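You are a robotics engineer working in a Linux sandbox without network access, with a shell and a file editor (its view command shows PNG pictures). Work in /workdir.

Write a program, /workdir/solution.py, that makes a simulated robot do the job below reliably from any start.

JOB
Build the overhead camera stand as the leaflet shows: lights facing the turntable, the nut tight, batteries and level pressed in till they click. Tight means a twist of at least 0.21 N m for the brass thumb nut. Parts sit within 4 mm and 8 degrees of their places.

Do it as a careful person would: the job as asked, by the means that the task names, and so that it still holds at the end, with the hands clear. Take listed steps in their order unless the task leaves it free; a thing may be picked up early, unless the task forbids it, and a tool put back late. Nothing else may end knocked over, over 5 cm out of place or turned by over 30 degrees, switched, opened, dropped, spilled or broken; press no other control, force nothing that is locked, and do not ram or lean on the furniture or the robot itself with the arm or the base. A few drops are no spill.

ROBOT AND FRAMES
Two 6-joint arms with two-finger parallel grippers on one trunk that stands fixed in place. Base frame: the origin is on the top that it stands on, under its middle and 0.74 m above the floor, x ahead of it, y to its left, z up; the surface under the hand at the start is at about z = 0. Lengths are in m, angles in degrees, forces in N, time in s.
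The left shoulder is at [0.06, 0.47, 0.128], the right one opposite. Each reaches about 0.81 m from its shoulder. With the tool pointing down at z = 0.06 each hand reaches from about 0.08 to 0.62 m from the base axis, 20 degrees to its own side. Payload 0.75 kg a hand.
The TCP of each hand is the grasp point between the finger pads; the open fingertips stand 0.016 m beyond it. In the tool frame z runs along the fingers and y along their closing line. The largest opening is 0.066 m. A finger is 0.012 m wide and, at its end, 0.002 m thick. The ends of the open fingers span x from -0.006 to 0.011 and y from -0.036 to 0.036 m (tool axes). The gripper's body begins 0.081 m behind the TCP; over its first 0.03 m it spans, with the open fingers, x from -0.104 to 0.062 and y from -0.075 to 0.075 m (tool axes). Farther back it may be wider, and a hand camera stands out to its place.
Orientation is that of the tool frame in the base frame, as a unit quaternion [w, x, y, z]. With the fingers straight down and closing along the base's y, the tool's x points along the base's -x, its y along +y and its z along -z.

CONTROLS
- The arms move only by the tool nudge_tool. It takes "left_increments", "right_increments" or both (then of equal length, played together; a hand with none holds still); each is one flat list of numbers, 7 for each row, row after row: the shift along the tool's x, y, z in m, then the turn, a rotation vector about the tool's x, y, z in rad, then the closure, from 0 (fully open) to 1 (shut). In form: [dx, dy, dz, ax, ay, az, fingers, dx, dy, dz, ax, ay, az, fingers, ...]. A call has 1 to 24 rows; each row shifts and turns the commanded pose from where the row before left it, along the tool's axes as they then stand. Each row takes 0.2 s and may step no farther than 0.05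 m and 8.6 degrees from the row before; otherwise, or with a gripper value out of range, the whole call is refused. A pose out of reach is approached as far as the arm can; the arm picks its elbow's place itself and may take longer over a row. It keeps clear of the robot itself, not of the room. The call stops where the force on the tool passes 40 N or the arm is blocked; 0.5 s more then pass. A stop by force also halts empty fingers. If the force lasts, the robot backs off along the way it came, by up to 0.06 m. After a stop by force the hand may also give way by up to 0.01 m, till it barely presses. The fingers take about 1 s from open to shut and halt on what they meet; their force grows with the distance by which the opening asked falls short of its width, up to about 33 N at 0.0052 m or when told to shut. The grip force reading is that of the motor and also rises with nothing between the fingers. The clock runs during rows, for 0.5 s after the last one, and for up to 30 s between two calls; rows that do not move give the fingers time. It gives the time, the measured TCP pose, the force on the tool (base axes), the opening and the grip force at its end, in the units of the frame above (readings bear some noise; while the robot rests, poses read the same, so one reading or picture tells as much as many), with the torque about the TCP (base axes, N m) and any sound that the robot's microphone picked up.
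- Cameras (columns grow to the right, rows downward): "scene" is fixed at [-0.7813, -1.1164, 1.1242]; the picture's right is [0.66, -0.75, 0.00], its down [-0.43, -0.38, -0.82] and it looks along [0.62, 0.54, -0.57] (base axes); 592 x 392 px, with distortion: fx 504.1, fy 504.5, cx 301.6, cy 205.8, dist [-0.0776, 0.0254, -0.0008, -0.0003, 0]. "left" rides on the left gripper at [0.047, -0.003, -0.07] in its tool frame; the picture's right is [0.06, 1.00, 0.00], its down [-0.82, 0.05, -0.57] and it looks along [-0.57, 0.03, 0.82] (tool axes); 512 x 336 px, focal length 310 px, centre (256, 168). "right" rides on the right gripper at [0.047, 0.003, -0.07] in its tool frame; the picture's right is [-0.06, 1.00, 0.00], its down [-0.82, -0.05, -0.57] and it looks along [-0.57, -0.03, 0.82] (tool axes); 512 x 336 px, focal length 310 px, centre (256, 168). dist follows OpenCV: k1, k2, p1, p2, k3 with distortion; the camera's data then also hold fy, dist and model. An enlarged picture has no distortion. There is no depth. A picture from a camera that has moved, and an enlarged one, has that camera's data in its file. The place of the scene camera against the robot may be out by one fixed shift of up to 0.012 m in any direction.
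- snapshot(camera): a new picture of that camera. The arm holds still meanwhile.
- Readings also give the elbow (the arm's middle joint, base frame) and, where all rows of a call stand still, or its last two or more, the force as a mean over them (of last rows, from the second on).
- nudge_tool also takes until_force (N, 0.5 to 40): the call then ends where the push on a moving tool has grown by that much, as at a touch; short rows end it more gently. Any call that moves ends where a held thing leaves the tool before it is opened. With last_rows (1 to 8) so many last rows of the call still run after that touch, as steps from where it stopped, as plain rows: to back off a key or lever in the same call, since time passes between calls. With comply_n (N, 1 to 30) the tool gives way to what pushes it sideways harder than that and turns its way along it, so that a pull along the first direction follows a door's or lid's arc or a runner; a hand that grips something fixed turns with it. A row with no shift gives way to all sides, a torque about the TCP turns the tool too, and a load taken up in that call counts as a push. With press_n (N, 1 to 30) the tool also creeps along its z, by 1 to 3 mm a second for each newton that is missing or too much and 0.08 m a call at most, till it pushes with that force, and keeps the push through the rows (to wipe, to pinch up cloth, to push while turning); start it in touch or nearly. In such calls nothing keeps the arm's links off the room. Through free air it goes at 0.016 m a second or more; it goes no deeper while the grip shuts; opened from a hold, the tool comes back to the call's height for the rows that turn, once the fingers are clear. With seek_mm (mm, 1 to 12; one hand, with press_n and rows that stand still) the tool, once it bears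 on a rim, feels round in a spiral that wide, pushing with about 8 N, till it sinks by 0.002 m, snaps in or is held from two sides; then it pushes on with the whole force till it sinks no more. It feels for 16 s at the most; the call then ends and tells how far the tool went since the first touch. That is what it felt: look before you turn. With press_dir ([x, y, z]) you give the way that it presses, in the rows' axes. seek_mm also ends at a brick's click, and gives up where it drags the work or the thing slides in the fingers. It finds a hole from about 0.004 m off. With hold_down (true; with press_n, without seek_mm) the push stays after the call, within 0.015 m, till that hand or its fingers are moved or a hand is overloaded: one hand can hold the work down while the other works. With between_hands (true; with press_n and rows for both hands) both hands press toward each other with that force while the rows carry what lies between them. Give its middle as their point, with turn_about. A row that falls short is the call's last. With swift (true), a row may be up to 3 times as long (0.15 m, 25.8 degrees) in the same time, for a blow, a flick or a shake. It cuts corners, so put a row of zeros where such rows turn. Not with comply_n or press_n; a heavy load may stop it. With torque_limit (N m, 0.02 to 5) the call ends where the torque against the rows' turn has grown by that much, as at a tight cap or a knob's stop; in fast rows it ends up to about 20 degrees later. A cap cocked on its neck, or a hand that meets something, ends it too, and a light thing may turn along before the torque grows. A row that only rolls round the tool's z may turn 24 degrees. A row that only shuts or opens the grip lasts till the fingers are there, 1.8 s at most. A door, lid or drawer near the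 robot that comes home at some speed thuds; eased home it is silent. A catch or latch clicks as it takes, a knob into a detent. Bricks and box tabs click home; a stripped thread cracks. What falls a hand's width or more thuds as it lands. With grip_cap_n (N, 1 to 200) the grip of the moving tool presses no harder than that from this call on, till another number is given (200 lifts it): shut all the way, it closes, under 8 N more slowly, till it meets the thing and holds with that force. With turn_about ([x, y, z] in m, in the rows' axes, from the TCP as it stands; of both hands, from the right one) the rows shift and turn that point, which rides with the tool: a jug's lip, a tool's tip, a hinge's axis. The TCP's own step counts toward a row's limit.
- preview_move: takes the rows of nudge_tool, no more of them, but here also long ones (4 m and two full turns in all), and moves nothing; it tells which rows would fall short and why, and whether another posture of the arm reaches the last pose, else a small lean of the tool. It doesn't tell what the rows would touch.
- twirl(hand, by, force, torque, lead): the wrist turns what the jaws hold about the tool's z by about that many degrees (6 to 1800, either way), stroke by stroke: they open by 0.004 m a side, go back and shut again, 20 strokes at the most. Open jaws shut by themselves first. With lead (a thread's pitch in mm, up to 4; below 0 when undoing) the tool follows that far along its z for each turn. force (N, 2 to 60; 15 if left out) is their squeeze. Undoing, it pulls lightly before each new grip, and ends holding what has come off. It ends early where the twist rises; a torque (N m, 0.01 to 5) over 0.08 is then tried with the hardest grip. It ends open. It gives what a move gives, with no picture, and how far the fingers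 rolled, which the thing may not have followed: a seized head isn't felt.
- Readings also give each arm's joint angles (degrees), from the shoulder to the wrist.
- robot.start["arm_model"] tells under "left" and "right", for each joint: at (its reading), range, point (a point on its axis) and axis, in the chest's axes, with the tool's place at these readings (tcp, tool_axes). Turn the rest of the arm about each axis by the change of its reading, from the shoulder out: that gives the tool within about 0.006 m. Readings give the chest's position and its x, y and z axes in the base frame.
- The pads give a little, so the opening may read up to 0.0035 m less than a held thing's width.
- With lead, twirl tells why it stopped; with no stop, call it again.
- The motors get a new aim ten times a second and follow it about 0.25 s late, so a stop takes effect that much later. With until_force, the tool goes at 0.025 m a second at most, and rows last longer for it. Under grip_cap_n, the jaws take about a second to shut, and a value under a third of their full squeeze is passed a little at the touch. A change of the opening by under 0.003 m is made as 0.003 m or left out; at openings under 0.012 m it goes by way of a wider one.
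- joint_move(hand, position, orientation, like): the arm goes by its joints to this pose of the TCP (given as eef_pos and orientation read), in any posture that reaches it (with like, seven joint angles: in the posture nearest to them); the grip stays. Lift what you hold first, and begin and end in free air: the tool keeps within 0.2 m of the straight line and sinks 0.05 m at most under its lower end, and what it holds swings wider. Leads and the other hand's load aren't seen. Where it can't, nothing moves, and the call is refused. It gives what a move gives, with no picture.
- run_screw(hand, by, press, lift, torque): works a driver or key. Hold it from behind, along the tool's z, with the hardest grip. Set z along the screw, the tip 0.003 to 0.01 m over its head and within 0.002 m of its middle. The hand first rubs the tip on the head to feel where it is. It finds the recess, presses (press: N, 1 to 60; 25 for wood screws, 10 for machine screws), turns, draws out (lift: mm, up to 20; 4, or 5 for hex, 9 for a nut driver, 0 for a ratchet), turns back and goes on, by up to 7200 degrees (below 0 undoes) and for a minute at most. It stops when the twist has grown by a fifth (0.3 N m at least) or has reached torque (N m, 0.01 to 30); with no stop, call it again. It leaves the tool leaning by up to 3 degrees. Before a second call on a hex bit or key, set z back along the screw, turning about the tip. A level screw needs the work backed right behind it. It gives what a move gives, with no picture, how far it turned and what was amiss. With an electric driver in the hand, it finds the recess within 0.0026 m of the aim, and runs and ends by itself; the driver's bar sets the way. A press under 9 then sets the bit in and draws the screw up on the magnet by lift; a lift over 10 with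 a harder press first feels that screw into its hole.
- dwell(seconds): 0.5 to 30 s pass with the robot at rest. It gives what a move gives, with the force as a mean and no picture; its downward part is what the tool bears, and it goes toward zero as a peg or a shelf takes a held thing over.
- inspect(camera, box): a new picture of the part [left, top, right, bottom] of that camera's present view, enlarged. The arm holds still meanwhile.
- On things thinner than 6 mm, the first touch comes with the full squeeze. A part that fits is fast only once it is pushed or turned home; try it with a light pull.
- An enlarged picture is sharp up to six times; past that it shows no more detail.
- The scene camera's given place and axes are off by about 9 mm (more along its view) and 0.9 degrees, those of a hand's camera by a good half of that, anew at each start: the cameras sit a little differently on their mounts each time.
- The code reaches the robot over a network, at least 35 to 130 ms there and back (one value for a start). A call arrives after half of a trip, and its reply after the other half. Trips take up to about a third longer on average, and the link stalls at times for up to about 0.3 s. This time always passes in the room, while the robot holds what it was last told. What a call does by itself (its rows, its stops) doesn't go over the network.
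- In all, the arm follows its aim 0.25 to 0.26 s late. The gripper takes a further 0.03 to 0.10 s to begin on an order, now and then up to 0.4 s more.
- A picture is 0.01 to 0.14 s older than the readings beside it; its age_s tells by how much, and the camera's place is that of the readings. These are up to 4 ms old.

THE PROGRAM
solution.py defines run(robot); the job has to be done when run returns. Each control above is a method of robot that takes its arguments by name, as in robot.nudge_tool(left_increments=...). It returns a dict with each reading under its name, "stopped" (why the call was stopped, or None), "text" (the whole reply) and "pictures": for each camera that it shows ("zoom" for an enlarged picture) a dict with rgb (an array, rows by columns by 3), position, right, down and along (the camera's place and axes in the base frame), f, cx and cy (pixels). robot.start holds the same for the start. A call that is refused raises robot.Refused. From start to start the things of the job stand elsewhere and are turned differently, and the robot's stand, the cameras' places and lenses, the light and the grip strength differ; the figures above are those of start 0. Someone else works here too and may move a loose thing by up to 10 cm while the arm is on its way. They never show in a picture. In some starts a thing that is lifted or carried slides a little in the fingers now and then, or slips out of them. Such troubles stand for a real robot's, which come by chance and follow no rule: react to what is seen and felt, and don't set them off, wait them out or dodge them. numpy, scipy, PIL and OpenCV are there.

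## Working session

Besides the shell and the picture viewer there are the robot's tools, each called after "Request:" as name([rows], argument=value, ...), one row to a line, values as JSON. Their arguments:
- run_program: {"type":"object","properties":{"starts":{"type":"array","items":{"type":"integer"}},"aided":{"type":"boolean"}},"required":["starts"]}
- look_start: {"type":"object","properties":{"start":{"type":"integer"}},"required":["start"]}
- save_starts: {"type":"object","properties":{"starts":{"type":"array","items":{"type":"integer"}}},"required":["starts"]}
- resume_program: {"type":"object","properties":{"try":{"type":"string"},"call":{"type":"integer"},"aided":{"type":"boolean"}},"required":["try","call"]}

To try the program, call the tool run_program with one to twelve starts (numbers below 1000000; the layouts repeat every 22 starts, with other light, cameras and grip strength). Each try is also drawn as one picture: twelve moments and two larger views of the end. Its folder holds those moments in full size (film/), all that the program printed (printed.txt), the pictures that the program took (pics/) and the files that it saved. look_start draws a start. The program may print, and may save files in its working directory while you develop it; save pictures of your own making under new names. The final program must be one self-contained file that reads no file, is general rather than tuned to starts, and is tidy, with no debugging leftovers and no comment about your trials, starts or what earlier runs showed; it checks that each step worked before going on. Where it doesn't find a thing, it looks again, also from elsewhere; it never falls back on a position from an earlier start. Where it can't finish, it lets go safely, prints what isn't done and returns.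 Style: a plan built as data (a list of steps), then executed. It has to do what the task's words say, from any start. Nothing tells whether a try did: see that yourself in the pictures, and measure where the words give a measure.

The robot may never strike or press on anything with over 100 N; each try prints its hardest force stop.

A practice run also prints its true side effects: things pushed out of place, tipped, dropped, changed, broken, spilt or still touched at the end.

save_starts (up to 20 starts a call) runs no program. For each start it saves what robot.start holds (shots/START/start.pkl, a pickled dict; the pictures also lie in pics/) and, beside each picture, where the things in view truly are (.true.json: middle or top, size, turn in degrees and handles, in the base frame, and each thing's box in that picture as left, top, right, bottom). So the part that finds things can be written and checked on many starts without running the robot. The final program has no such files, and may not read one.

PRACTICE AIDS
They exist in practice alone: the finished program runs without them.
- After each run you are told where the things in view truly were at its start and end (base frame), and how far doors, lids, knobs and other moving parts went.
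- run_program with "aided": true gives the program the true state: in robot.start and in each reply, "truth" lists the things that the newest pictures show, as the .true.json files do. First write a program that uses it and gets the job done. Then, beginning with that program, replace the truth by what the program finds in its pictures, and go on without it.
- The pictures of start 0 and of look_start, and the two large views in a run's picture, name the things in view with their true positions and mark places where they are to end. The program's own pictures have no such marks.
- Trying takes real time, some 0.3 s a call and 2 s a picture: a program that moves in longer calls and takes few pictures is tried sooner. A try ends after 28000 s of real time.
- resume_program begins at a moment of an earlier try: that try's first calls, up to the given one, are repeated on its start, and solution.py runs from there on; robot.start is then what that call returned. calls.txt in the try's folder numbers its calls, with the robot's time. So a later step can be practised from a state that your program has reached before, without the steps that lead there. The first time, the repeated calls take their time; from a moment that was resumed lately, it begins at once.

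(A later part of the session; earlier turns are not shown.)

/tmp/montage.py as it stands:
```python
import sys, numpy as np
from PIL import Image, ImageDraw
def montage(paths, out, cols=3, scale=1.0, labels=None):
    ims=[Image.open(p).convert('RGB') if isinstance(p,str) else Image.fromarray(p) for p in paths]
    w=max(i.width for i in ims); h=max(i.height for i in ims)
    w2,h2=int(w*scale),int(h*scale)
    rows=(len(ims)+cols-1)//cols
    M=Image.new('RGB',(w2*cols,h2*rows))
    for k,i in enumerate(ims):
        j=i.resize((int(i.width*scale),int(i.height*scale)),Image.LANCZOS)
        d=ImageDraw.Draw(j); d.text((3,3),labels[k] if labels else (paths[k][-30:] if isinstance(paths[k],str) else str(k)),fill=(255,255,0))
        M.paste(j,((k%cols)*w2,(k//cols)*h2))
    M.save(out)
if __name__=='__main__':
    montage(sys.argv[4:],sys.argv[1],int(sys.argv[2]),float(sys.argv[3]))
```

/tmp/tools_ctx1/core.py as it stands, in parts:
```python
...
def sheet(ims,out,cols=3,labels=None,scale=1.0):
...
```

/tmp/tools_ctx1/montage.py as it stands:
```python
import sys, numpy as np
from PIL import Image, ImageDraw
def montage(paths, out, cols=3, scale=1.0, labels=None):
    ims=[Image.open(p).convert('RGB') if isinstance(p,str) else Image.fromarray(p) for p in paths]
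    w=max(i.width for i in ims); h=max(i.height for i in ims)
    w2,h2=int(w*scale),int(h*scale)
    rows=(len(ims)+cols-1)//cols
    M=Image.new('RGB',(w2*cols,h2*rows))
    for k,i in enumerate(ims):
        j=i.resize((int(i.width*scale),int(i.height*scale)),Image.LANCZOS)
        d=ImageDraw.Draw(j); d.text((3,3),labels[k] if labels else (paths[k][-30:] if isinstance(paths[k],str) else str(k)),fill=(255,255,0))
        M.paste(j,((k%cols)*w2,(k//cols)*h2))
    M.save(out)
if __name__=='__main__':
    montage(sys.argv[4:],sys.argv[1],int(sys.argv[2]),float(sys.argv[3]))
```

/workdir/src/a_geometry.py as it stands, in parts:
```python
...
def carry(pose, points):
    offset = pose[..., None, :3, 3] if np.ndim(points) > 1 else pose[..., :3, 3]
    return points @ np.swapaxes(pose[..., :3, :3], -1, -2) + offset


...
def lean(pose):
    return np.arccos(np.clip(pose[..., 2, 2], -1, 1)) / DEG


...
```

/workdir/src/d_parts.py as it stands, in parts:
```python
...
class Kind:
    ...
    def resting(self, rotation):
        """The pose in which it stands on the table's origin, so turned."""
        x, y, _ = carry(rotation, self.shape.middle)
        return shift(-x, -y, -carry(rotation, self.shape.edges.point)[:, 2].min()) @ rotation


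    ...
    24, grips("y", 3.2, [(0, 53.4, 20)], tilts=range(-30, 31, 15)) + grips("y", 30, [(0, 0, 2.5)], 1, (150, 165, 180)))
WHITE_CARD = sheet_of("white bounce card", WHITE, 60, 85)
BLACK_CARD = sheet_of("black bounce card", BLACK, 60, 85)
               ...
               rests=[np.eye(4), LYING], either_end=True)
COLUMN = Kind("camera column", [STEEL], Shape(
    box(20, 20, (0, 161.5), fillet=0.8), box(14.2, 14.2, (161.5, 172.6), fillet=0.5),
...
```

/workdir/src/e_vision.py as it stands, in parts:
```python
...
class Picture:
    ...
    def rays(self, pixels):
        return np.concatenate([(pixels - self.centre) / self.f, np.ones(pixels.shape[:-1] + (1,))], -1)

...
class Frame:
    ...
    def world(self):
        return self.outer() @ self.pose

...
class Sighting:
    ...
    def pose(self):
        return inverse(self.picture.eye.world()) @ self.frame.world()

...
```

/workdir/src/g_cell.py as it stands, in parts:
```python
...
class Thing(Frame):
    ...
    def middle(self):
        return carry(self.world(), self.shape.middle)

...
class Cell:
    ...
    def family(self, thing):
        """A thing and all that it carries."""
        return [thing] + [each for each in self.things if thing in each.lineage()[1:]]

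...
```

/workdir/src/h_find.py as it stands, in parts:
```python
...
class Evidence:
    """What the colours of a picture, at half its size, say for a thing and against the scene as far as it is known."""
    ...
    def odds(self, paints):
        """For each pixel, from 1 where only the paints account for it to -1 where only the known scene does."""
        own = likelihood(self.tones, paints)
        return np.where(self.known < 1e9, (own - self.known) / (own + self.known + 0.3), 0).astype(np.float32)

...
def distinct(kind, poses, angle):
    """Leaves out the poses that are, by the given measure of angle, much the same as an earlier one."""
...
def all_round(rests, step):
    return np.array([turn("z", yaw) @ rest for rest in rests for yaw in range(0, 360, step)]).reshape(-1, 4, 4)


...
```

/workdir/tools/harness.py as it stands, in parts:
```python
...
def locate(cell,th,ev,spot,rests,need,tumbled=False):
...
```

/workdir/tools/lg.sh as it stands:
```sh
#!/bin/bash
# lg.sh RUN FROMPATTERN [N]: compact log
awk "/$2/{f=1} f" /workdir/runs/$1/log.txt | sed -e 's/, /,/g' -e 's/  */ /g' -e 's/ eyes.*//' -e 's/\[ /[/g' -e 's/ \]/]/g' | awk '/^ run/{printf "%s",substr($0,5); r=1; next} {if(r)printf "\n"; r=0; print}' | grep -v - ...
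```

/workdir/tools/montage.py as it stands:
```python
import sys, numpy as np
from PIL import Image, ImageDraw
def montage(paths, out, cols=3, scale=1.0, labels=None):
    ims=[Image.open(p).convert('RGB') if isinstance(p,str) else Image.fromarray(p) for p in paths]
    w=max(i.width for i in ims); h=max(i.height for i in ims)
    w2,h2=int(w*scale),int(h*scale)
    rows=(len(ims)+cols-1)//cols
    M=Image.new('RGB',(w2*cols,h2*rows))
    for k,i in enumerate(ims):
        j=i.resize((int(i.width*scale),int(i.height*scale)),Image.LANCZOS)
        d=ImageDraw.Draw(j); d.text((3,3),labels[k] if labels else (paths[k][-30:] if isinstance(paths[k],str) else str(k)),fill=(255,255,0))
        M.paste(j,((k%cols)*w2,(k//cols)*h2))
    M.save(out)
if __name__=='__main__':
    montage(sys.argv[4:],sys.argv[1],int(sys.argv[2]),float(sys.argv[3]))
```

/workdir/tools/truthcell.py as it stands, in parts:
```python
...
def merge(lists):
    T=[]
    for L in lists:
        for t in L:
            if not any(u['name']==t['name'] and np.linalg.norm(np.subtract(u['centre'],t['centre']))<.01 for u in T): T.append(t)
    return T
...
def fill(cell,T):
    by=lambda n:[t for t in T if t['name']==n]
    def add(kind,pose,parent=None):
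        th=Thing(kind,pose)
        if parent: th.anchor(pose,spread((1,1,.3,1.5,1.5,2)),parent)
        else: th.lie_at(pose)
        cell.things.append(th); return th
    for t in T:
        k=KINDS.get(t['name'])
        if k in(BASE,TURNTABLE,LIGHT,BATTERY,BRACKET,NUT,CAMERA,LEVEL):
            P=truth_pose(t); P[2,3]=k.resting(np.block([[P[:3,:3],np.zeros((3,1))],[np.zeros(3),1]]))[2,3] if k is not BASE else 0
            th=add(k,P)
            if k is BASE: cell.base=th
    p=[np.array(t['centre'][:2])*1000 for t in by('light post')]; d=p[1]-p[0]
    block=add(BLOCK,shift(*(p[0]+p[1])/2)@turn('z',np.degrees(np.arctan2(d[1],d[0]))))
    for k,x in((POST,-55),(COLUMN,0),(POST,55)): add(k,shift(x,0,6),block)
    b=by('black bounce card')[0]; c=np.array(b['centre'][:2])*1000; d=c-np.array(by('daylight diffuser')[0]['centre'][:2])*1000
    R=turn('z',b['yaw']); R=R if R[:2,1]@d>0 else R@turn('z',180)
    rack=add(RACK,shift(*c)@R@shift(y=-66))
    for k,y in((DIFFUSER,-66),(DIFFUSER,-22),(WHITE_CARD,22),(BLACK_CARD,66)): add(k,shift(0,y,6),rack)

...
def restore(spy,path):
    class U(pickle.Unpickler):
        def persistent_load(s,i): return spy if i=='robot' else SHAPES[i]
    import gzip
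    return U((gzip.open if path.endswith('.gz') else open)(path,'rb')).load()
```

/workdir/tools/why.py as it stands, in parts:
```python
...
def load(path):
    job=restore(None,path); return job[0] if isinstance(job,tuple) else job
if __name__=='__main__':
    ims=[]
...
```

```bash
cd /workdir; tools/lg.sh 031_start50 "DEVDROP" 60 120 | grep -E "locate|find|DEVDROP" | awk '{printf "%s | ", $0} END{print ""}' | sed 's/light post//g; s/locate//g'; cat /tmp/loc.py; cat src/e_vision.py
```

```text
 DEVDROP  way [252. 318. 131.] call 81 |  find  [254. 317. 131.] call 83 |   1  [240. 285. 12.] False |   2  [280. 325. 12.] False |   3  [-35. -230. 12.] False |   4  [640. -270. 12.] False |   5  [655. 210. 12.] False |   6  [700. 130. 12.] False |   7  [710. 40. 12.] False |   8  [705. 195. 12.] False |   9  [715. -40. 12.] False |   10  [715. -115. 12.] False |   11  [705. 135. 12.] False |   12  [710. 70. 12.] False |   13  [710. 5. 12.] False |   14  [710. -90. 12.] False |   15  [705. 200. 12.] False |   16  [715. -155. 12.] False |  DEVDROP  way [416. 179. 185.] call 221 |  find  [417. 178. 185.] call 223 |   17  [250. 310. 12.] False |   18  [300. 50. 23.] False |   19  [670. -635. 12.] False |   20  [470. -645. 12.] False |   21  [135. -190. 12.] False |   22  [115. 200. 12.] False |   23  [655. 585. 12.] False |   24  [370. -380. 38.] False |   25  [-40. -660. 12.] False |   26  [655. 500. 12.] False |   27  [705. 290. 12.] False |   28  [705. 190. 12.] False |   29  [700. 185. 12.] False |   30  [705. 125. 12.] False |   31  [710. 25. 12.] False |   32  [710. -55. 12.] False |   33  [710. -120. 12.] False |   34  [275. 320. 12.] False |   35  [695. -215. 12.] False | 
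import sys,time; sys.path.insert(0,'/workdir/tools')
import core
from truthcell import *
_so=core.support_of
for path in sys.argv[1:]:
    cell,th,pics,spot,rests,truths=restore(None,path); kind=th.kind; outs=[]
    def so(f,S):
        r=_so(f,S)
        if f is th: outs.append('%.2f/%d up%s'%(*r,np.round(f.world()[2,:3],1).tolist()))
        return r
    core.support_of=so
    ev=[Evidence(cell,p,cell.family(th)) for p in pics]; t=time.time()
    rests=distinct(kind,[kind.resting(r) for r in FACES_DOWN],lean_between)
    ok=locate(cell,th,ev,spot,all_round(rests,90),0.55,True)
    T=[t for L in truths[::-1] for t in L if t['name']==th.name]
    T=min(T,key=lambda t:np.linalg.norm(np.array(t['centre'])*1000-th.middle())) if T else None
    print(path[14:],th.name,ok,th.middle().round(),th.pose[2,:3].round(2),T and ((np.array(T['centre'])*1000-th.middle()).round(),T['tilt']),'%.0fs'%(time.time()-t),'|',' '.join(outs).replace(', ',','),flush=True)
    S=cell.sightings(pics,cell.family(th)); sheet([overlay(p,S,1) for p in pics],'m.png',len(pics))
# ---------------------------------------------------------------- pictures and model fitting

DIRECTIONS = 12


def told_camera(data):
    """A camera's pose as the robot gives it."""
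    pose = shift(*np.array(data["position"]) * 1000)
    pose[:3, :3] = Rotation.from_matrix(np.c_[data["right"], data["down"], data["along"]]).as_matrix()
    return pose


class Picture:
    """An undistorted picture, taken by an arm from the frame eye; bodies are the robot's links as they stood."""

    def __init__(self, data, arm, eye, bodies=()):
        self.rgb, self.arm, self.eye, self.bodies = np.asarray(data["rgb"]), arm, eye, bodies
        self.f, self.centre = data["f"], np.array([data["cx"], data["cy"]]) - 0.5
        self.size = np.array(self.rgb.shape[1::-1])

    @cached_property
    def smooth(self):
        return cv2.GaussianBlur(16 * np.sqrt(self.rgb.astype(np.float32) + 12), (0, 0), 0.7)

    def project(self, points):
        return self.centre + self.f * points[..., :2] / np.maximum(points[..., 2:], 1)

    def rays(self, pixels):
        return np.concatenate([(pixels - self.centre) / self.f, np.ones(pixels.shape[:-1] + (1,))], -1)

    def shows(self, pixels, margin=0):
        return np.all((pixels >= margin) & (pixels <= self.size - 1 - margin), -1)

    def colours(self, pixels):
        """The smoothed colours at pixels of shape (rows, columns, 2)."""
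        return cv2.remap(self.smooth, pixels.astype(np.float32), None, cv2.INTER_CUBIC, borderMode=cv2.BORDER_REPLICATE)

    @cached_property
    def distances(self):
        """For each direction of an edge's normal, every pixel's distance from the nearest such edge."""
        soft = cv2.GaussianBlur(self.smooth, (0, 0), 0.9)
        dx, dy = cv2.Scharr(soft, -1, 1, 0), cv2.Scharr(soft, -1, 0, 1)
        xx, xy, yy = (dx * dx).mean(2), (dx * dy).mean(2), (dy * dy).mean(2)
        angle, steep = 0.5 * np.arctan2(2 * xy, xx - yy), np.sqrt(xx + yy)
        noise = max(np.percentile(steep, 35), 5)
        thin = cv2.Canny((steep * np.cos(angle)).astype(np.int16), (steep * np.sin(angle)).astype(np.int16),
                         2.5 * noise, 4.5 * noise, L2gradient=True) > 0
        off = [np.abs((angle * DIRECTIONS / np.pi - k + DIRECTIONS / 2) % DIRECTIONS - DIRECTIONS / 2)
               for k in range(DIRECTIONS)]
        return np.array([cv2.distanceTransform((~(thin & (o < 1.3))).astype(np.uint8), cv2.DIST_L2, 3) for o in off],
                        np.float16)


def spread(doubt, pivot=np.eye(4)):
    """The covariance of a pose that is unsure by three shifts and three turns in the frame pivot."""
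    root = adjoint(pivot) * np.maximum(doubt, 1e-3)
    return root @ root.T


class Frame:
    """A pose on a parent frame. With a doubt (a covariance in its own axes), pictures may correct it."""

    def __init__(self, pose, doubt=None, parent=None):
        self.anchor(pose, doubt, parent)

    def anchor(self, pose, doubt=None, parent=None):
        self.pose = self.expected = pose
        self.doubt = self.cov = doubt
        self.parent = parent

    def outer(self):
        return self.parent.world() if self.parent else np.eye(4)

    def world(self):
        return self.outer() @ self.pose

    def lineage(self):
        return [self] + (self.parent.lineage() if self.parent else [])


Trace = namedtuple("Trace", "point pixel normal length weight line outline index")


class Sighting:
    """A shape at a frame, as one picture shows it. One that isn't fitted only hides others."""

    def __init__(self, picture, shape, frame, fitted=True):
        self.picture, self.shape, self.frame, self.fitted = picture, shape, frame, fitted
        self.trace, self.support, self.seen = None, 0.0, 0.0

    def pose(self):
        return inverse(self.picture.eye.world()) @ self.frame.world()

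    def sense(self, frame):
        """1 where the shape moves with frame, -1 where the camera does, 0 where both or neither do."""
        return (frame in self.frame.lineage()) - (frame in self.picture.eye.lineage())

    def find_trace(self, others=()):
        """Works out which of the shape's edge points show in the picture."""
        pose, picture = self.pose(), self.picture
        eye = inverse(pose)[:3, 3]
        edges, shown, outline, faces = self.shape.facing(eye)
        ahead = carry(pose, shown)
        index = np.flatnonzero(faces & (ahead[:, 2] > 15) & picture.shows(picture.project(ahead), 3))
        starts = edges.point[index] + 0.12 * (edges.face_a + edges.face_b)[index]
        hidden = self.shape.blocks(starts, eye - starts)
        for other in others:
            if other is not self and other.picture is picture:
                back = inverse(other.pose())
                starts_there = carry(back @ pose, starts + 0.3 * unit(eye - starts))
                hidden |= other.shape.blocks(starts_there, back[:3, 3] - starts_there)
        index = index[~hidden]
        pixel = picture.project(ahead[index])
        run = 10 * (picture.project(carry(pose, shown[index] + 0.1 * edges.along[index])) - pixel)
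        normal = unit(run)[:, ::-1] * [1, -1]
        weight = length = np.linalg.norm(run, axis=1) * edges.length[index]
        line, outline = edges.line[index], outline[index]
        if len(index) > 1:
            a, b = cKDTree(pixel).query_pairs(np.clip(np.median(weight), 3.0, 8.0), output_type="ndarray").T
            crowded = ((line[a] != line[b]) & (np.abs(np.sum(normal[a] * normal[b], 1)) > 0.95)
                       & (np.abs(np.sum((pixel[a] - pixel[b]) * normal[a], 1)) < 2.6)
                       & (np.linalg.norm(shown[index[a]] - shown[index[b]], axis=1) > 1.2 * self.shape.spacing))
            close = np.zeros(len(index), bool)
            close[a[crowded]] = close[b[crowded]] = True
            weight = weight * np.where(close, np.where(outline, 0.5, 0.2), 1)
        weight = weight * np.where(outline, 1, 0.4)
        self.trace = Trace(shown[index], pixel, normal, length, weight, line, outline, index)
        return self.trace

    def match(self, radius):
        """For each traced point, how far along its normal the picture's edge lies, and how clear that edge is."""
        trace = self.trace
        pixel = self.picture.project(carry(self.pose(), trace.point))
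        reach = int(radius * 2) + 4
        across = np.arange(-reach, reach + 1) / 2
        centres = pixel[:, None] + across[:, None] * trace.normal[:, None]
        side = (trace.normal[:, ::-1] * [1, -1] * np.clip(trace.length, 0.5, 6)[:, None] / 3)[:, None]
        profile = sum(self.picture.colours(centres + k * side) for k in (-1, 0, 1)) / 3
        slope = profile[:, 2:] - profile[:, :-2]
        total, count = slope.copy(), np.ones(len(slope))
        for k in range(1, int(np.clip(5 / np.median(trace.length), 1, 4)) + 1):
            joined = (trace.line[k:] == trace.line[:-k]) & (trace.index[k:] - trace.index[:-k] == k)
            total[k:] += slope[:-k] * joined[:, None, None]
            total[:-k] += slope[k:] * joined[:, None, None]
            count[k:] += joined
            count[:-k] += joined
        steep = np.sqrt(np.mean(total ** 2, 2)) / count[:, None]
        before, here, after = steep[:, :-2], steep[:, 1:-1], steep[:, 2:]
        offset = across[2:-2] + 0.25 * (before - after) / np.minimum(before - 2 * here + after, -1e-6)
        clear = np.where((here >= before) & (here > after), here ** 2 / (here ** 2 + 1.2 ** 2), 0)
        best = np.argmax(clear * np.sqrt(here) * np.exp(-2 * (across[2:-2] / radius) ** 2), 1)
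        rows = np.arange(len(best))
        return np.clip(offset[rows, best], -radius - 1, radius + 1), clear[rows, best]

    def slopes(self, frame):
        """How each traced point moves along its normal with a frame's six coordinates."""
        ahead, normal = carry(self.pose(), self.trace.point), self.trace.normal
        push = np.c_[normal, -np.sum(normal * ahead[:, :2], 1) / ahead[:, 2]] * self.picture.f / ahead[:, 2:]
        camera = inverse(frame.world()) @ self.picture.eye.world()
        push = push @ camera[:3, :3].T
        return self.sense(frame) * np.c_[push, np.cross(carry(camera, ahead), push) * DEG]

    def weights(self, offset, clear, tolerance):
        """Inverse variances of the matches; the points of one edge count for little more than one."""
        trace = self.trace
        weight = trace.weight * clear * np.where(trace.outline, 1, 1.5 / tolerance) / (1 + (offset / tolerance) ** 2) ** 2
        length = np.bincount(trace.line, trace.length)[trace.line]
        spread = np.hypot(0.25, 0.08 * self.picture.f / carry(self.pose(), trace.point)[:, 2])
        return weight / (20 + length / 2) / spread ** 2

    def likeness(self, frame, poses, blur):
        """For poses of a frame, the length of traced edge that lies on like edges of the picture."""
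        trace, picture = self.trace, self.picture
        moves = frame.outer() @ poses @ inverse(frame.world())
        poses = inverse(picture.eye.world()) @ (moves if self.sense(frame) > 0 else inverse(moves)) @ self.frame.world()
        some = slice(None, None, max(1, len(trace.point) // 160))
        pixel = picture.project(carry(poses, trace.point[some]))
        way = np.round(np.arctan2(trace.normal[some, 1], trace.normal[some, 0]) * DIRECTIONS / np.pi).astype(int)
        column, row = np.clip(np.round(pixel), 0, picture.size - 1).astype(int).transpose(2, 0, 1)
        near = 1 / (1 + (picture.distances[way % DIRECTIONS, row, column].astype(float) / blur) ** 2)
        return np.where(picture.shows(pixel), near, 0.2) @ trace.weight[some] * some.step


def search(frame, sightings, tries=400):
    """Moves one frame, within its doubt, to where the pictures' edges agree best with the shapes."""
    rng = np.random.default_rng(0)
    mine = [s for s in sightings if s.fitted and s.sense(frame) and len(s.find_trace(sightings).point) > 3]
    if not mine:
        return
    root = np.linalg.cholesky(frame.doubt)
    sway = max(np.sqrt(np.average(np.sum((s.slopes(frame) @ root) ** 2, 1), weights=s.trace.weight)) for s in mine)
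    length = sum(s.trace.weight.sum() for s in mine)
    home = np.linalg.solve(root, step_of(inverse(frame.expected) @ frame.pose))
    guesses, width = np.vstack([home, 1.3 * rng.standard_normal((3 * tries, 6))]), 0.6
    while True:
        blur, poses = max(1.2, 0.5 * width * sway), frame.expected @ motion(guesses @ root.T)
        score = sum(s.likeness(frame, poses, blur) for s in mine) - 0.003 * length * np.sum(guesses ** 2, 1)
        order = np.argsort(-score)
        if width * sway < 1.0:
            frame.pose = poses[order[0]]
            return
        elite, width = guesses[order[:tries // 14]], 0.6 * width
        parents = elite[rng.integers(len(elite), size=(3, tries))]
        mixed = parents[0] + rng.uniform(0, 0.7, (tries, 1)) * (parents[1] - parents[2])
        guesses = np.vstack([elite, mixed + 0.6 * width * rng.standard_normal((tries, 6))])


def doubted_frames(sightings):
    return list(dict.fromkeys(frame for s in sightings if s.fitted
                              for frame in s.frame.lineage() + s.picture.eye.lineage() if frame.doubt is not None))


def refine(sightings, radii=(5, 4, 3, 2.5, 2, 2)):
    """Adjusts all doubted frames together so that the shapes' edges lie on the pictures' edges."""
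    fitted, frames = [s for s in sightings if s.fitted], doubted_frames(sightings)
    place = {frame: slice(6 * i, 6 * i + 6) for i, frame in enumerate(frames)}
    for round_, radius in enumerate(radii):
        normal, pull = np.zeros((6 * len(place),) * 2), np.zeros(6 * len(place))
        for frame, at in place.items():
            normal[at, at] = np.linalg.inv(frame.doubt)
            pull[at] = normal[at, at] @ step_of(inverse(frame.pose) @ frame.expected)
        for s in fitted:
            if round_ in (0, len(radii) // 2):
                s.find_trace(sightings)
            s.seen, s.support = s.trace.weight.sum(), 0.0
            if len(s.trace.point) < 4:
                continue
            offset, clear = s.match(radius)
            s.support = np.average(clear / (1 + (offset / 1.2) ** 4), weights=s.trace.weight)
            weight, slope = s.weights(offset, clear, 0.6 * radius), np.zeros((len(offset), len(pull)))
            for frame in filter(s.sense, place):
                slope[:, place[frame]] = s.slopes(frame)
            normal += slope.T @ (slope * weight[:, None])
            pull += slope.T @ (weight * offset)
        cov = np.linalg.inv(normal)
        for frame, at in place.items():
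            frame.pose, frame.cov = frame.pose @ motion((cov @ pull)[at]), cov[at, at]


def fit(sightings, orders):
    """Searches frames in each of the orders, refines each outcome and keeps the one that the pictures bear out best."""
    frames, outcomes = doubted_frames(sightings), []
    start = [frame.pose for frame in frames]
    for order in orders:
        for frame, pose in zip(frames, start):
            frame.pose = pose
        for frame, some in order:
            search(frame, some)
        refine(sightings, (5, 4, 3, 2.5, 2, 2) if order else (10, 8, 6, 5, 4, 3, 2.5, 2))
        steps = [step_of(inverse(frame.expected) @ frame.pose) for frame in frames]
        surprise = sum(step @ np.linalg.solve(frame.doubt, step) for frame, step in zip(frames, steps))
        score = sum((s.support - 0.3) * s.seen for s in sightings) - 3 * surprise
        outcomes.append((score, [frame.pose for frame in frames]))
    for frame, pose in zip(frames, max(outcomes, key=lambda outcome: outcome[0])[1]):
        frame.pose = pose
    refine(sightings, (2, 2))


def support_of(frame, sightings):
    """The share of a frame's traced edge that the pictures bear out, and that edge's length in pixels."""
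    mine = [s for s in sightings if s.frame is frame and s.fitted]
    seen = sum(s.seen for s in mine)
    return sum(s.support * s.seen for s in mine) / max(seen, 1), seen
```

```bash
cd /workdir; python3 tools/montage.py pics/m.png 1 0.62 runs/031_start50/loc001.jpg runs/031_start50/loc018.jpg runs/031_start53/loc004.jpg; grep -E "locate" runs/031_start53/log.txt | head -8 | tr '\n' ' '; grep -E "locate" runs/031_start51/log.txt | sed -e 's/white bounce card//; s/camera column//; s/locate//; s/  */ /g' | tr '\n' ' '; grep -E "DEVDROP" runs/031_start51/log.txt
```

```text
   locate 1 turntable [ 176. -294.   14.] True    locate 2 white bounce card [ 295. -205.   12.] True    locate 3 black bounce card [ 334. -432.   48.] True    locate 4 camera column [475. 315.  12.] True    locate 5 camera column [456. -35. 117.] False    locate 6 camera column [420. -30.  12.] False    locate 7 camera column [ 420. -370.   12.] False    locate 8 camera column [  75. -585.   12.] False  1 turntable [ 245. -150. 12.] True  2 [ 293. -358. 48.] False  3 [ 300. -360. 38.] False  4 [ 330. -285. 12.] False  5 [ 330. -325. 102.] False  6 [ 680. -170. 15.] False  7 [660. 250. 12.] False  8 [705. -85. 15.] False  9 [630. 415. 12.] False  10 [710. 0. 12.] False  11 [710. 75. 12.] False  12 [700. 170. 12.] False  13 [ 680. -380. 12.] False  14 [ 680. -310. 12.] False  15 [705. 65. 12.] False  16 [710. -65. 12.] False  17 [705. 155. 12.] False  18 [ 700. -175. 15.] False  19 [665. 230. 12.] False  20 [ 680. -375. 12.] False  21 [ 685. -560. 12.] False  22 [ 665. -200. 278.] True  23 [ 711. -134. 31.] False  24 [685. 175. 12.] True  25 [676. 177. 2.] True  26 black bounce card [ 336. -346. 48.] True  27 [295. 420. 12.] False  28 [690. 130. 13.] False  29 [ 560. -535. 12.] False  30 [ 570. -235.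 12.] False  31 [ 695. -180. 15.] False  32 [710. 5. 12.] False  33 [615. 615. 12.] False  34 [165. 605. 12.] False  35 [660. 275. 12.] False  36 [250. 50. 23.] False  37 [265. 455. 42.] True  38 [415. 61. 130.] True  39 [415. 62. 115.] True   DEVDROP turntable way [ 253. -149.   62.] call 79
  DEVDROP white bounce card lift [ 292. -357.   93.] call 158
  DEVDROP black bounce card lift [ 335. -347.   93.] call 323
  DEVDROP camera column way [312. 410. 201.] call 383
```

View /workdir/pics/m.png

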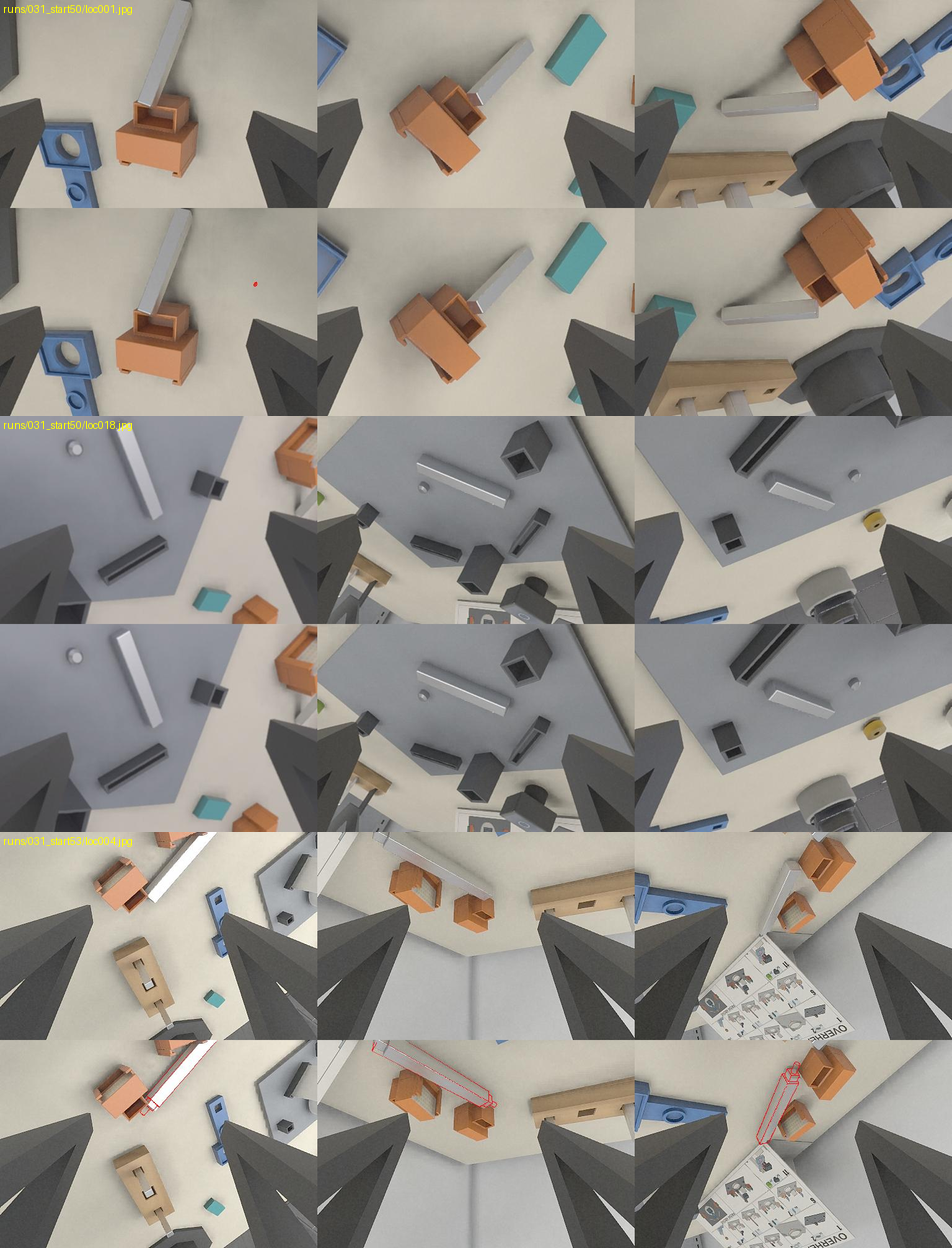

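```bash
cd /workdir; export OMP_NUM_THREADS=1; cat > /tmp/odds.py <<'E'
import sys,time; sys.path.insert(0,'/workdir/tools')
import core
from truthcell import *
ims=[]
for path in sys.argv[1:]:
    cell,th,pics,spot,rests,truths=restore(None,path); kind=th.kind
    ev=[Evidence(cell,p,cell.family(th)) for p in pics]
    for e in ev:
        o=cv2.resize(e.odds(kind.paints),None,fx=2,fy=2); im=e.picture.rgb//2; im=np.dstack([np.clip(-o*120,0,255),np.clip(o*250,0,255),0*o]).astype(np.uint8)//2+im; ims.append(im)
    ims+=[ims[-1]*0]*(3-len(ev))
sheet(ims,'m.png',3,None,0.6)
E
python3 /tmp/odds.py runs/031_start50/loc001.pkl.gz runs/031_start50/loc018.pkl.gz runs/031_start53/loc006.pkl.gz runs/031_start51/loc002.pkl.gz runs/031_start51/loc027.pkl.gz  runs/031_start44/loc005.pkl.gz; sed -i 's/all_round(rests,90),0.55/all_round(rests,90),0.58/' /tmp/loc.py; python3 /tmp/loc.py runs/031_start50/loc001.pkl.gz runs/031_start50/loc018.pkl.gz runs/031_start53/loc00[46].pkl.gz runs/031_start51/loc00[23].pkl.gz runs/031_start51/loc0{22,27,37}.pkl.gz runs/031_start44/loc005.pkl.gz
```

```text
50/loc001.pkl.gz light post False [    0.     0. -1960.] [0. 0. 1.] (array([ 264.,  300., 1984.]), 62) 5s | 0.52/1100 up[-0.1,1.0,0.0] 0.54/964 up[0.2,1.0,-0.1] 0.47/1090 up[0.5,0.8,-0.0] 0.52/1193 up[0.0,0.8,0.7]
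50/loc018.pkl.gz light post False [    0.     0. -1960.] [0. 0. 1.] (array([ 291.,   34., 1977.]), 90) 0s | 
53/loc004.pkl.gz camera column True [490. 267.  10.] [0. 1. 0.] (array([  8., -20.,  -0.]), 90) 5s | 0.76/1239 up[0.1,1.0,-0.0] 0.77/1236 up[0.1,1.0,0.0] 0.50/1077 up[0.2,1.0,0.2]
53/loc006.pkl.gz camera column False [    0.     0. -1906.] [0. 0. 1.] (array([ 393.,  -45., 1936.]), 105) 7s | 0.62/978 up[0.2,1.0,-0.0] 0.62/798 up[-0.2,1.0,-0.0] 0.53/670 up[0.2,1.0,0.1] 0.42/1603 up[-0.1,0.1,1.0]
51/loc002.pkl.gz white bounce card False [    0.     0. -1958.] [0. 0. 1.] (array([ 295., -348., 2008.]), 67) 2s | 0.00/0 up[-0.0,1.0,0.0] 0.48/853 up[-0.0,0.0,1.0]
51/loc003.pkl.gz white bounce card False [    0.     0. -1958.] [0. 0. 1.] (array([ 295., -348., 2008.]), 67) 5s | 0.47/1270 up[-1.0,-0.0,0.1] 0.45/928 up[-0.2,0.1,1.0] 0.52/930 up[-0.8,-0.1,0.6] 0.40/973 up[0.1,0.0,1.0]
51/loc022.pkl.gz white bounce card True [ 711. -134.   31.] [-1.    0.03  0.08] (array([-416., -214.,   19.]), 67) 3s | 0.34/225 up[0.0,1.0,0.0] 0.34/191 up[-0.0,0.0,1.0] 0.64/241 up[-1.0,0.0,0.1] 0.36/201 up[0.3,0.9,0.3] 0.37/273 up[-0.0,-0.7,0.7] 0.40/266 up[-1.0,-0.1,-0.1] 0.31/208 up[-0.2,0.5,0.9] 0.29/247 up[0.6,0.8,-0.1]
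51/loc027.pkl.gz camera column False [    0.     0. -1906.] [0. 0. 1.] (array([ 256.,  470., 1946.]), 90) 7s | 0.34/623 up[0.0,0.1,1.0] 0.33/592 up[0.1,0.0,-1.0] 0.32/1006 up[0.2,0.9,0.4] 0.58/412 up[-0.0,0.9,-0.4]
51/loc037.pkl.gz camera column True [261. 464.  40.] [ 0.03  1.   -0.  ] (array([-5.,  6.,  0.]), 90) 3s | 0.70/1198 up[0.0,1.0,-0.0] 0.46/1029 up[0.1,0.1,1.0]
44/loc005.pkl.gz daylight diffuser True [ 262. -431.    2.] [0. 1. 0.] (array([15.,  6., 36.]), 2) 2s | 0.86/14 up[0.0,1.0,0.0] 0.42/812 up[-0.0,-0.2,1.0]
```

View /workdir/pics/m.png

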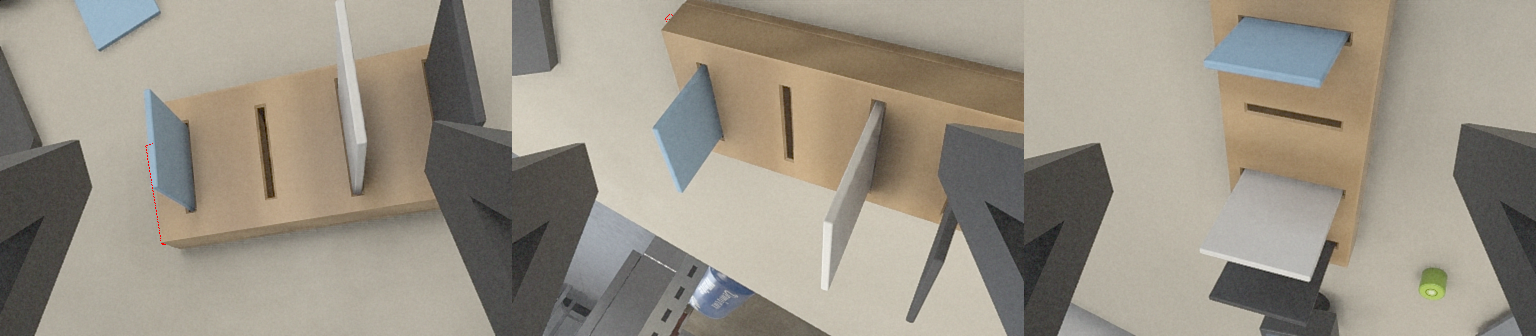

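```bash
cd /workdir; export OMP_NUM_THREADS=1; python3 /tmp/odds.py runs/031_start50/loc001.pkl.gz runs/031_start50/loc018.pkl.gz runs/031_start53/loc006.pkl.gz runs/031_start51/loc002.pkl.gz runs/031_start51/loc027.pkl.gz
```

```text
(no output)
```

View /workdir/pics/m.png

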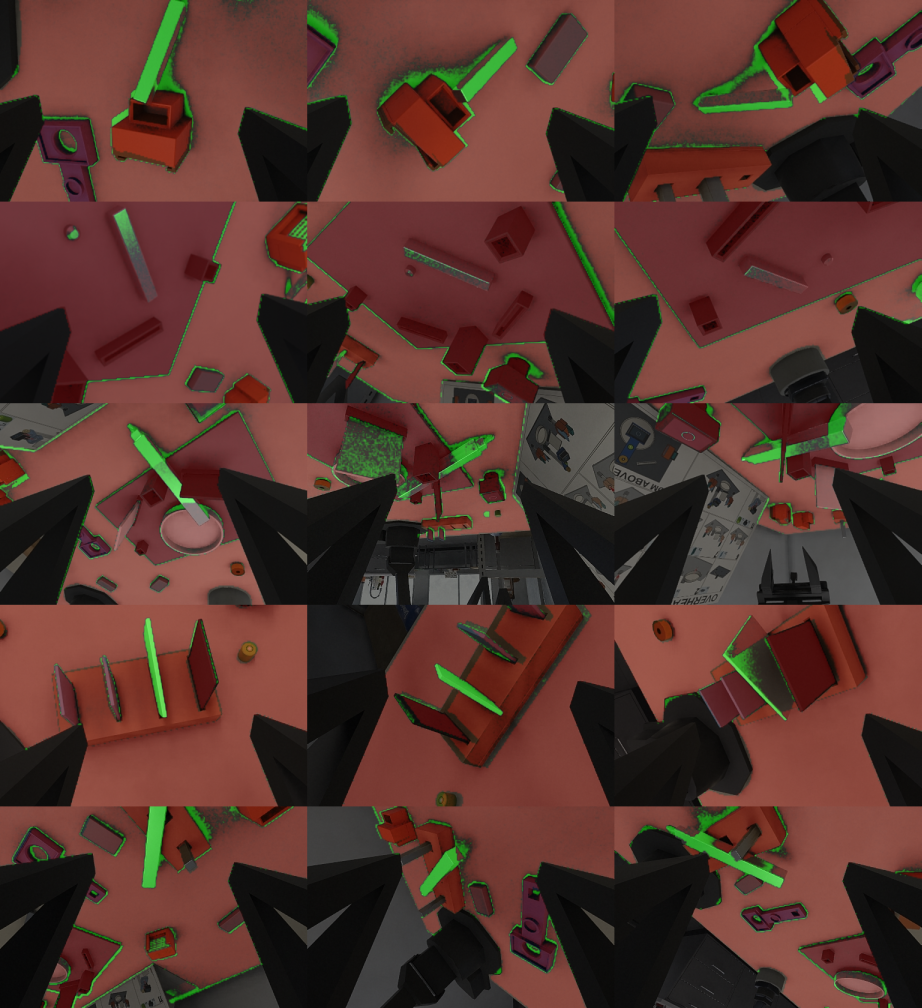

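```bash
cd /workdir; export OMP_NUM_THREADS=1; ls runs/*/loc*.pkl.gz | cut -d/ -f2 | cut -c1-3 | uniq -c; cat > tools/locbench.py <<'E'
"""locbench.py index | pos|neg [PART/PARTS] [name filter]: offline check of locate on saved cases"""
import sys,time; sys.path.insert(0,'/workdir/tools')
import core
from truthcell import *
def case(path):
    cell,th,pics,spot,rests,truths=restore(None,path); T=merge(truths[::-1]); C=np.array([t['centre'] for t in T]).reshape(-1,3)*1000
    known=[(t,np.array(u['centre'])*1000-t.middle()) for t in cell.things if t is not th and t.kind not in(BASE,LEAFLET) for u in T if u['name']==t.name and np.linalg.norm(np.array(u['centre'])*1000-t.middle())<16]
    off=np.median([d for _,d in known],0)*[1,1,0] if known else np.zeros(3)
    mine=[(np.array(u['centre'])*1000-off,u['tilt']) for u in T if u['name']==th.name and not any(t.kind is th.kind and t is not th and np.linalg.norm(np.array(u['centre'])*1000-off-t.middle())<8 for t in cell.things)]
    true=min(mine,key=lambda m:np.linalg.norm(m[0]-spot)) if mine else None
    return cell,th,pics,spot,true,len(known)
if __name__=='__main__':
  if sys.argv[1]=='index':
    pos,neg=[],[]
    for path in sorted(glob.glob('runs/*/loc*.pkl.gz')):
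        try: cell,th,pics,spot,true,n=case(path)
        except Exception as e: print(path,repr(e)[:80]); continue
        (pos if true and np.linalg.norm((true[0]-spot)[:2])<th.shape.reach+25 else neg).append((path,th.name))
    json.dump({'pos':pos,'neg':neg},open('/tmp/locidx.json','w')); print(len(pos),len(neg),Counter(n for _,n in pos))
  else:
    L=json.load(open('/tmp/locidx.json'))[sys.argv[1]]; a,b=map(int,sys.argv[2].split('/')); good=0
    if sys.argv[3:]: L=[l for l in L if any(f in l[0]+l[1] for f in sys.argv[3:])]
    L=L[a::b]; T0=time.time(); _so=core.support_of
    for path,_ in L:
        cell,th,pics,spot,true,n=case(path); kind=th.kind; outs=[]
        def so(f,S):
            r=_so(f,S)
            if f is th: outs.append((*r,np.linalg.norm(f.middle()-true[0]) if true else 0,lean(f.world())))
            return r
        core.support_of=so
        ev=[Evidence(cell,p,cell.family(th)) for p in pics]; t=time.time()
        ok=core.bench_locate(cell,th,ev,spot) if hasattr(core,'bench_locate') else locate(cell,th,ev,spot,all_round(distinct(kind,[kind.resting(r) for r in FACES_DOWN],lean_between),90),0.58,True)
        e=np.linalg.norm(th.middle()-true[0]) if true else 999; l=lean(th.world())
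        dl=min(abs(l-true[1]),abs(180-l-true[1]) if lean(kind.twins).max()>90 else 999) if true else 999
        right=ok and e<(7 if n else 14) and dl<12; verdict='right' if right else 'WRONG' if ok else 'MISS' if sys.argv[1]=='pos' else 'none'; good+=verdict in('right','none')
        print(verdict,path[5:-7],th.name.split()[-1],'e%.0f %.0f/%s'%(min(e,999),l,true and true[1]),'%.0fs'%(time.time()-t),' '.join('%.2f/%d:%.0f,%.0f'%o for o in sorted(outs,key=lambda o:-(o[0]-.5)*o[1])[:3]),flush=True)
    print('TOTAL',good,'of',len(L),'%.0fs'%(time.time()-T0))
E
python3 tools/locbench.py index | tail -5; (python3 tools/locbench.py pos 0/2 > /tmp/p0.txt &  python3 tools/locbench.py pos 1/2 > /tmp/p1.txt; wait); cat /tmp/p[01].txt | grep -v ^right | sort -k2
```

```text
      1 027
      2 028
     54 029
    180 031
105 132 Counter({'light post': 13, 'camera column': 12, 'panel light': 11, 'daylight diffuser': 11, 'turntable': 9, 'white bounce card': 9, 'black bounce card': 9, 'light battery': 9, 'camera arm': 7, 'brass thumb nut': 6, 'bubble level': 6, 'small camera': 3})
MISS 029_start28/loc023 column e999 0/9 0s 
MISS 031_start45/loc007 nut e999 0/180 6s 0.35/1054:4,2 0.35/1143:5,81 0.32/1067:3,11
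MISS 031_start45/loc013 level e999 0/91 5s 0.55/806:3,89 0.53/848:4,90 0.42/775:4,83
MISS 031_start50/loc001 post e999 0/62 5s 0.54/964:24,97 0.52/1100:19,90 0.52/1193:11,49
MISS 031_start50/loc002 post e999 0/62 6s 0.45/889:18,90 0.41/889:30,20 0.36/1086:27,78
MISS 031_start50/loc017 post e999 0/62 5s 0.52/956:15,81 0.50/903:28,24 0.40/332:56,86
MISS 031_start50/loc018 post e999 0/90 0s 
MISS 031_start50/loc034 post e999 0/62 3s 0.48/942:18,85 0.46/673:43,11 0.42/944:27,95
MISS 031_start51/loc002 card e999 0/67 2s 0.00/0:48,90 0.48/853:8,3
MISS 031_start51/loc003 card e999 0/67 6s 0.52/930:12,55 0.47/1270:3,83 0.45/928:8,11
MISS 031_start51/loc004 card e999 0/67 3s 0.46/934:15,112 0.38/957:10,3
MISS 031_start51/loc005 card e999 0/67 3s 0.53/839:9,104 0.48/767:24,98 0.39/784:10,2
MISS 031_start51/loc027 column e999 0/90 8s 0.58/412:53,111 0.33/592:69,172 0.34/623:64,8
WRONG 031_start51/loc038 column e25 1/179 7s 0.78/1150:25,1 0.61/1465:90,1 0.59/1548:104,1
WRONG 031_start51/loc039 column e14 2/179 14s 0.69/1167:14,2 0.60/1558:58,179 0.59/1517:97,2
WRONG 031_start53/loc004 column e17 90/90 5s 0.77/1236:17,90 0.76/1239:18,90 0.50/1077:55,78
MISS 031_start53/loc005 column e999 0/105 3s 0.57/829:16,70 0.38/1245:113,9
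MISS 031_start53/loc006 column e999 0/105 7s 0.62/978:18,91 0.62/798:26,90 0.53/670:32,83
MISS 031_start53/loc020 column e999 0/105 8s 0.61/782:18,90 0.61/704:26,89 0.58/595:30,91
TOTAL 42 of 52 326s
TOTAL 44 of 53 293s
```

```bash
cd /workdir; export OMP_NUM_THREADS=1; cat > /tmp/t.py <<'E'
import sys; sys.path.insert(0,'/workdir/tools')
from locbench import *
L=json.load(open('/tmp/locidx.json'))['neg'][::4]+json.load(open('/tmp/locidx.json'))['pos'][::5]
D={'table':[],'base':[]}; M={'table':[],'base':[]}
add=Evidence.add
for path,_ in L:
    cell,th,pics,spot,true,n=case(path)
    for p in pics:
        lab=None
        def a(self,shape,pose,paints=None):
            global lab
            d=self.depth.copy(); add(self,shape,pose,paints)
            if lab is None: lab=np.zeros(d.shape,int)
            new=self.depth<d; lab[new]=1 if shape is cell.fixtures[0][0] else 3
            if shape is BASE.shape:
                r,c=np.nonzero(new); P=carry(self.eye,p.rays(np.c_[2*c+.5,2*r+.5])*self.depth[r,c][:,None]); k=abs(P[:,2]-cell.base.pose[2,3]-11)<1; lab[r[k],c[k]]=2
        Evidence.add=a; e=Evidence(cell,p,[th])
        for k,name in((1,'table'),(2,'base')):
            m=cv2.erode((lab==k).astype(np.uint8),np.ones((5,5)))>0
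            if m.sum()>2000: t=e.tones[m]; md=np.median(t,0); M[name].append(md); D[name].append((t-md)[::7])
for name in D:
    d=np.vstack(D[name]); print(name,len(M[name]),'median',np.mean(M[name],0).round(3),np.std(M[name],0).round(3))
    np.set_printoptions(precision=3)
    print(np.percentile(d,[1,5,16,50,84,95,99],axis=0).T)
    for lo,hi in((-1,-.5),(-.5,-.3),(-.3,-.15),(-.15,.1),(.1,.2),(.2,.6)):
        s=d[(d[:,0]>lo)&(d[:,0]<hi)]; print(' ',lo,hi,'%.3f'%(len(s)/len(d)),np.median(s[:,1:],0),1.48*np.median(abs(s[:,1:]-np.median(s[:,1:],0)),0))
E
python3 /tmp/t.py
```

```text
table 158 median [-0.17 -0.   -0.  ] [0.15 0.01 0.  ]
[[-1.011 -0.403 -0.11   0.     0.057  0.101  0.171]
 [-0.403 -0.027 -0.009 -0.     0.008  0.016  0.586]
 [-0.05  -0.012 -0.005 -0.     0.005  0.009  0.026]]
  -1 -0.5 0.027 [-0.026 -0.014] [0.192 0.033]
  -0.5 -0.3 0.027 [-0.005 -0.002] [0.051 0.014]
  -0.3 -0.15 0.055 [-0.002 -0.001] [0.013 0.006]
  -0.15 0.1 0.828 [0. 0.] [0.007 0.004]
  0.1 0.2 0.045 [0.001 0.   ] [0.009 0.005]
  0.2 0.6 0.006 [0.017 0.   ] [0.056 0.011]
base 15 median [-0.521 -0.216 -0.037] [0.093 0.009 0.001]
[[-0.797 -0.37  -0.163 -0.     0.068  0.129  0.214]
 [-0.025 -0.016 -0.009  0.     0.01   0.019  0.161]
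 [-0.021 -0.011 -0.006 -0.     0.006  0.011  0.019]]
  -1 -0.5 0.027 [-0.002 -0.001] [0.017 0.011]
  -0.5 -0.3 0.040 [-0.    -0.001] [0.013 0.008]
  -0.3 -0.15 0.107 [0. 0.] [0.01  0.007]
  -0.15 0.1 0.744 [-0. -0.] [0.009 0.006]
  0.1 0.2 0.064 [0.003 0.   ] [0.011 0.006]
  0.2 0.6 0.015 [0.001 0.002] [0.011 0.007]
```

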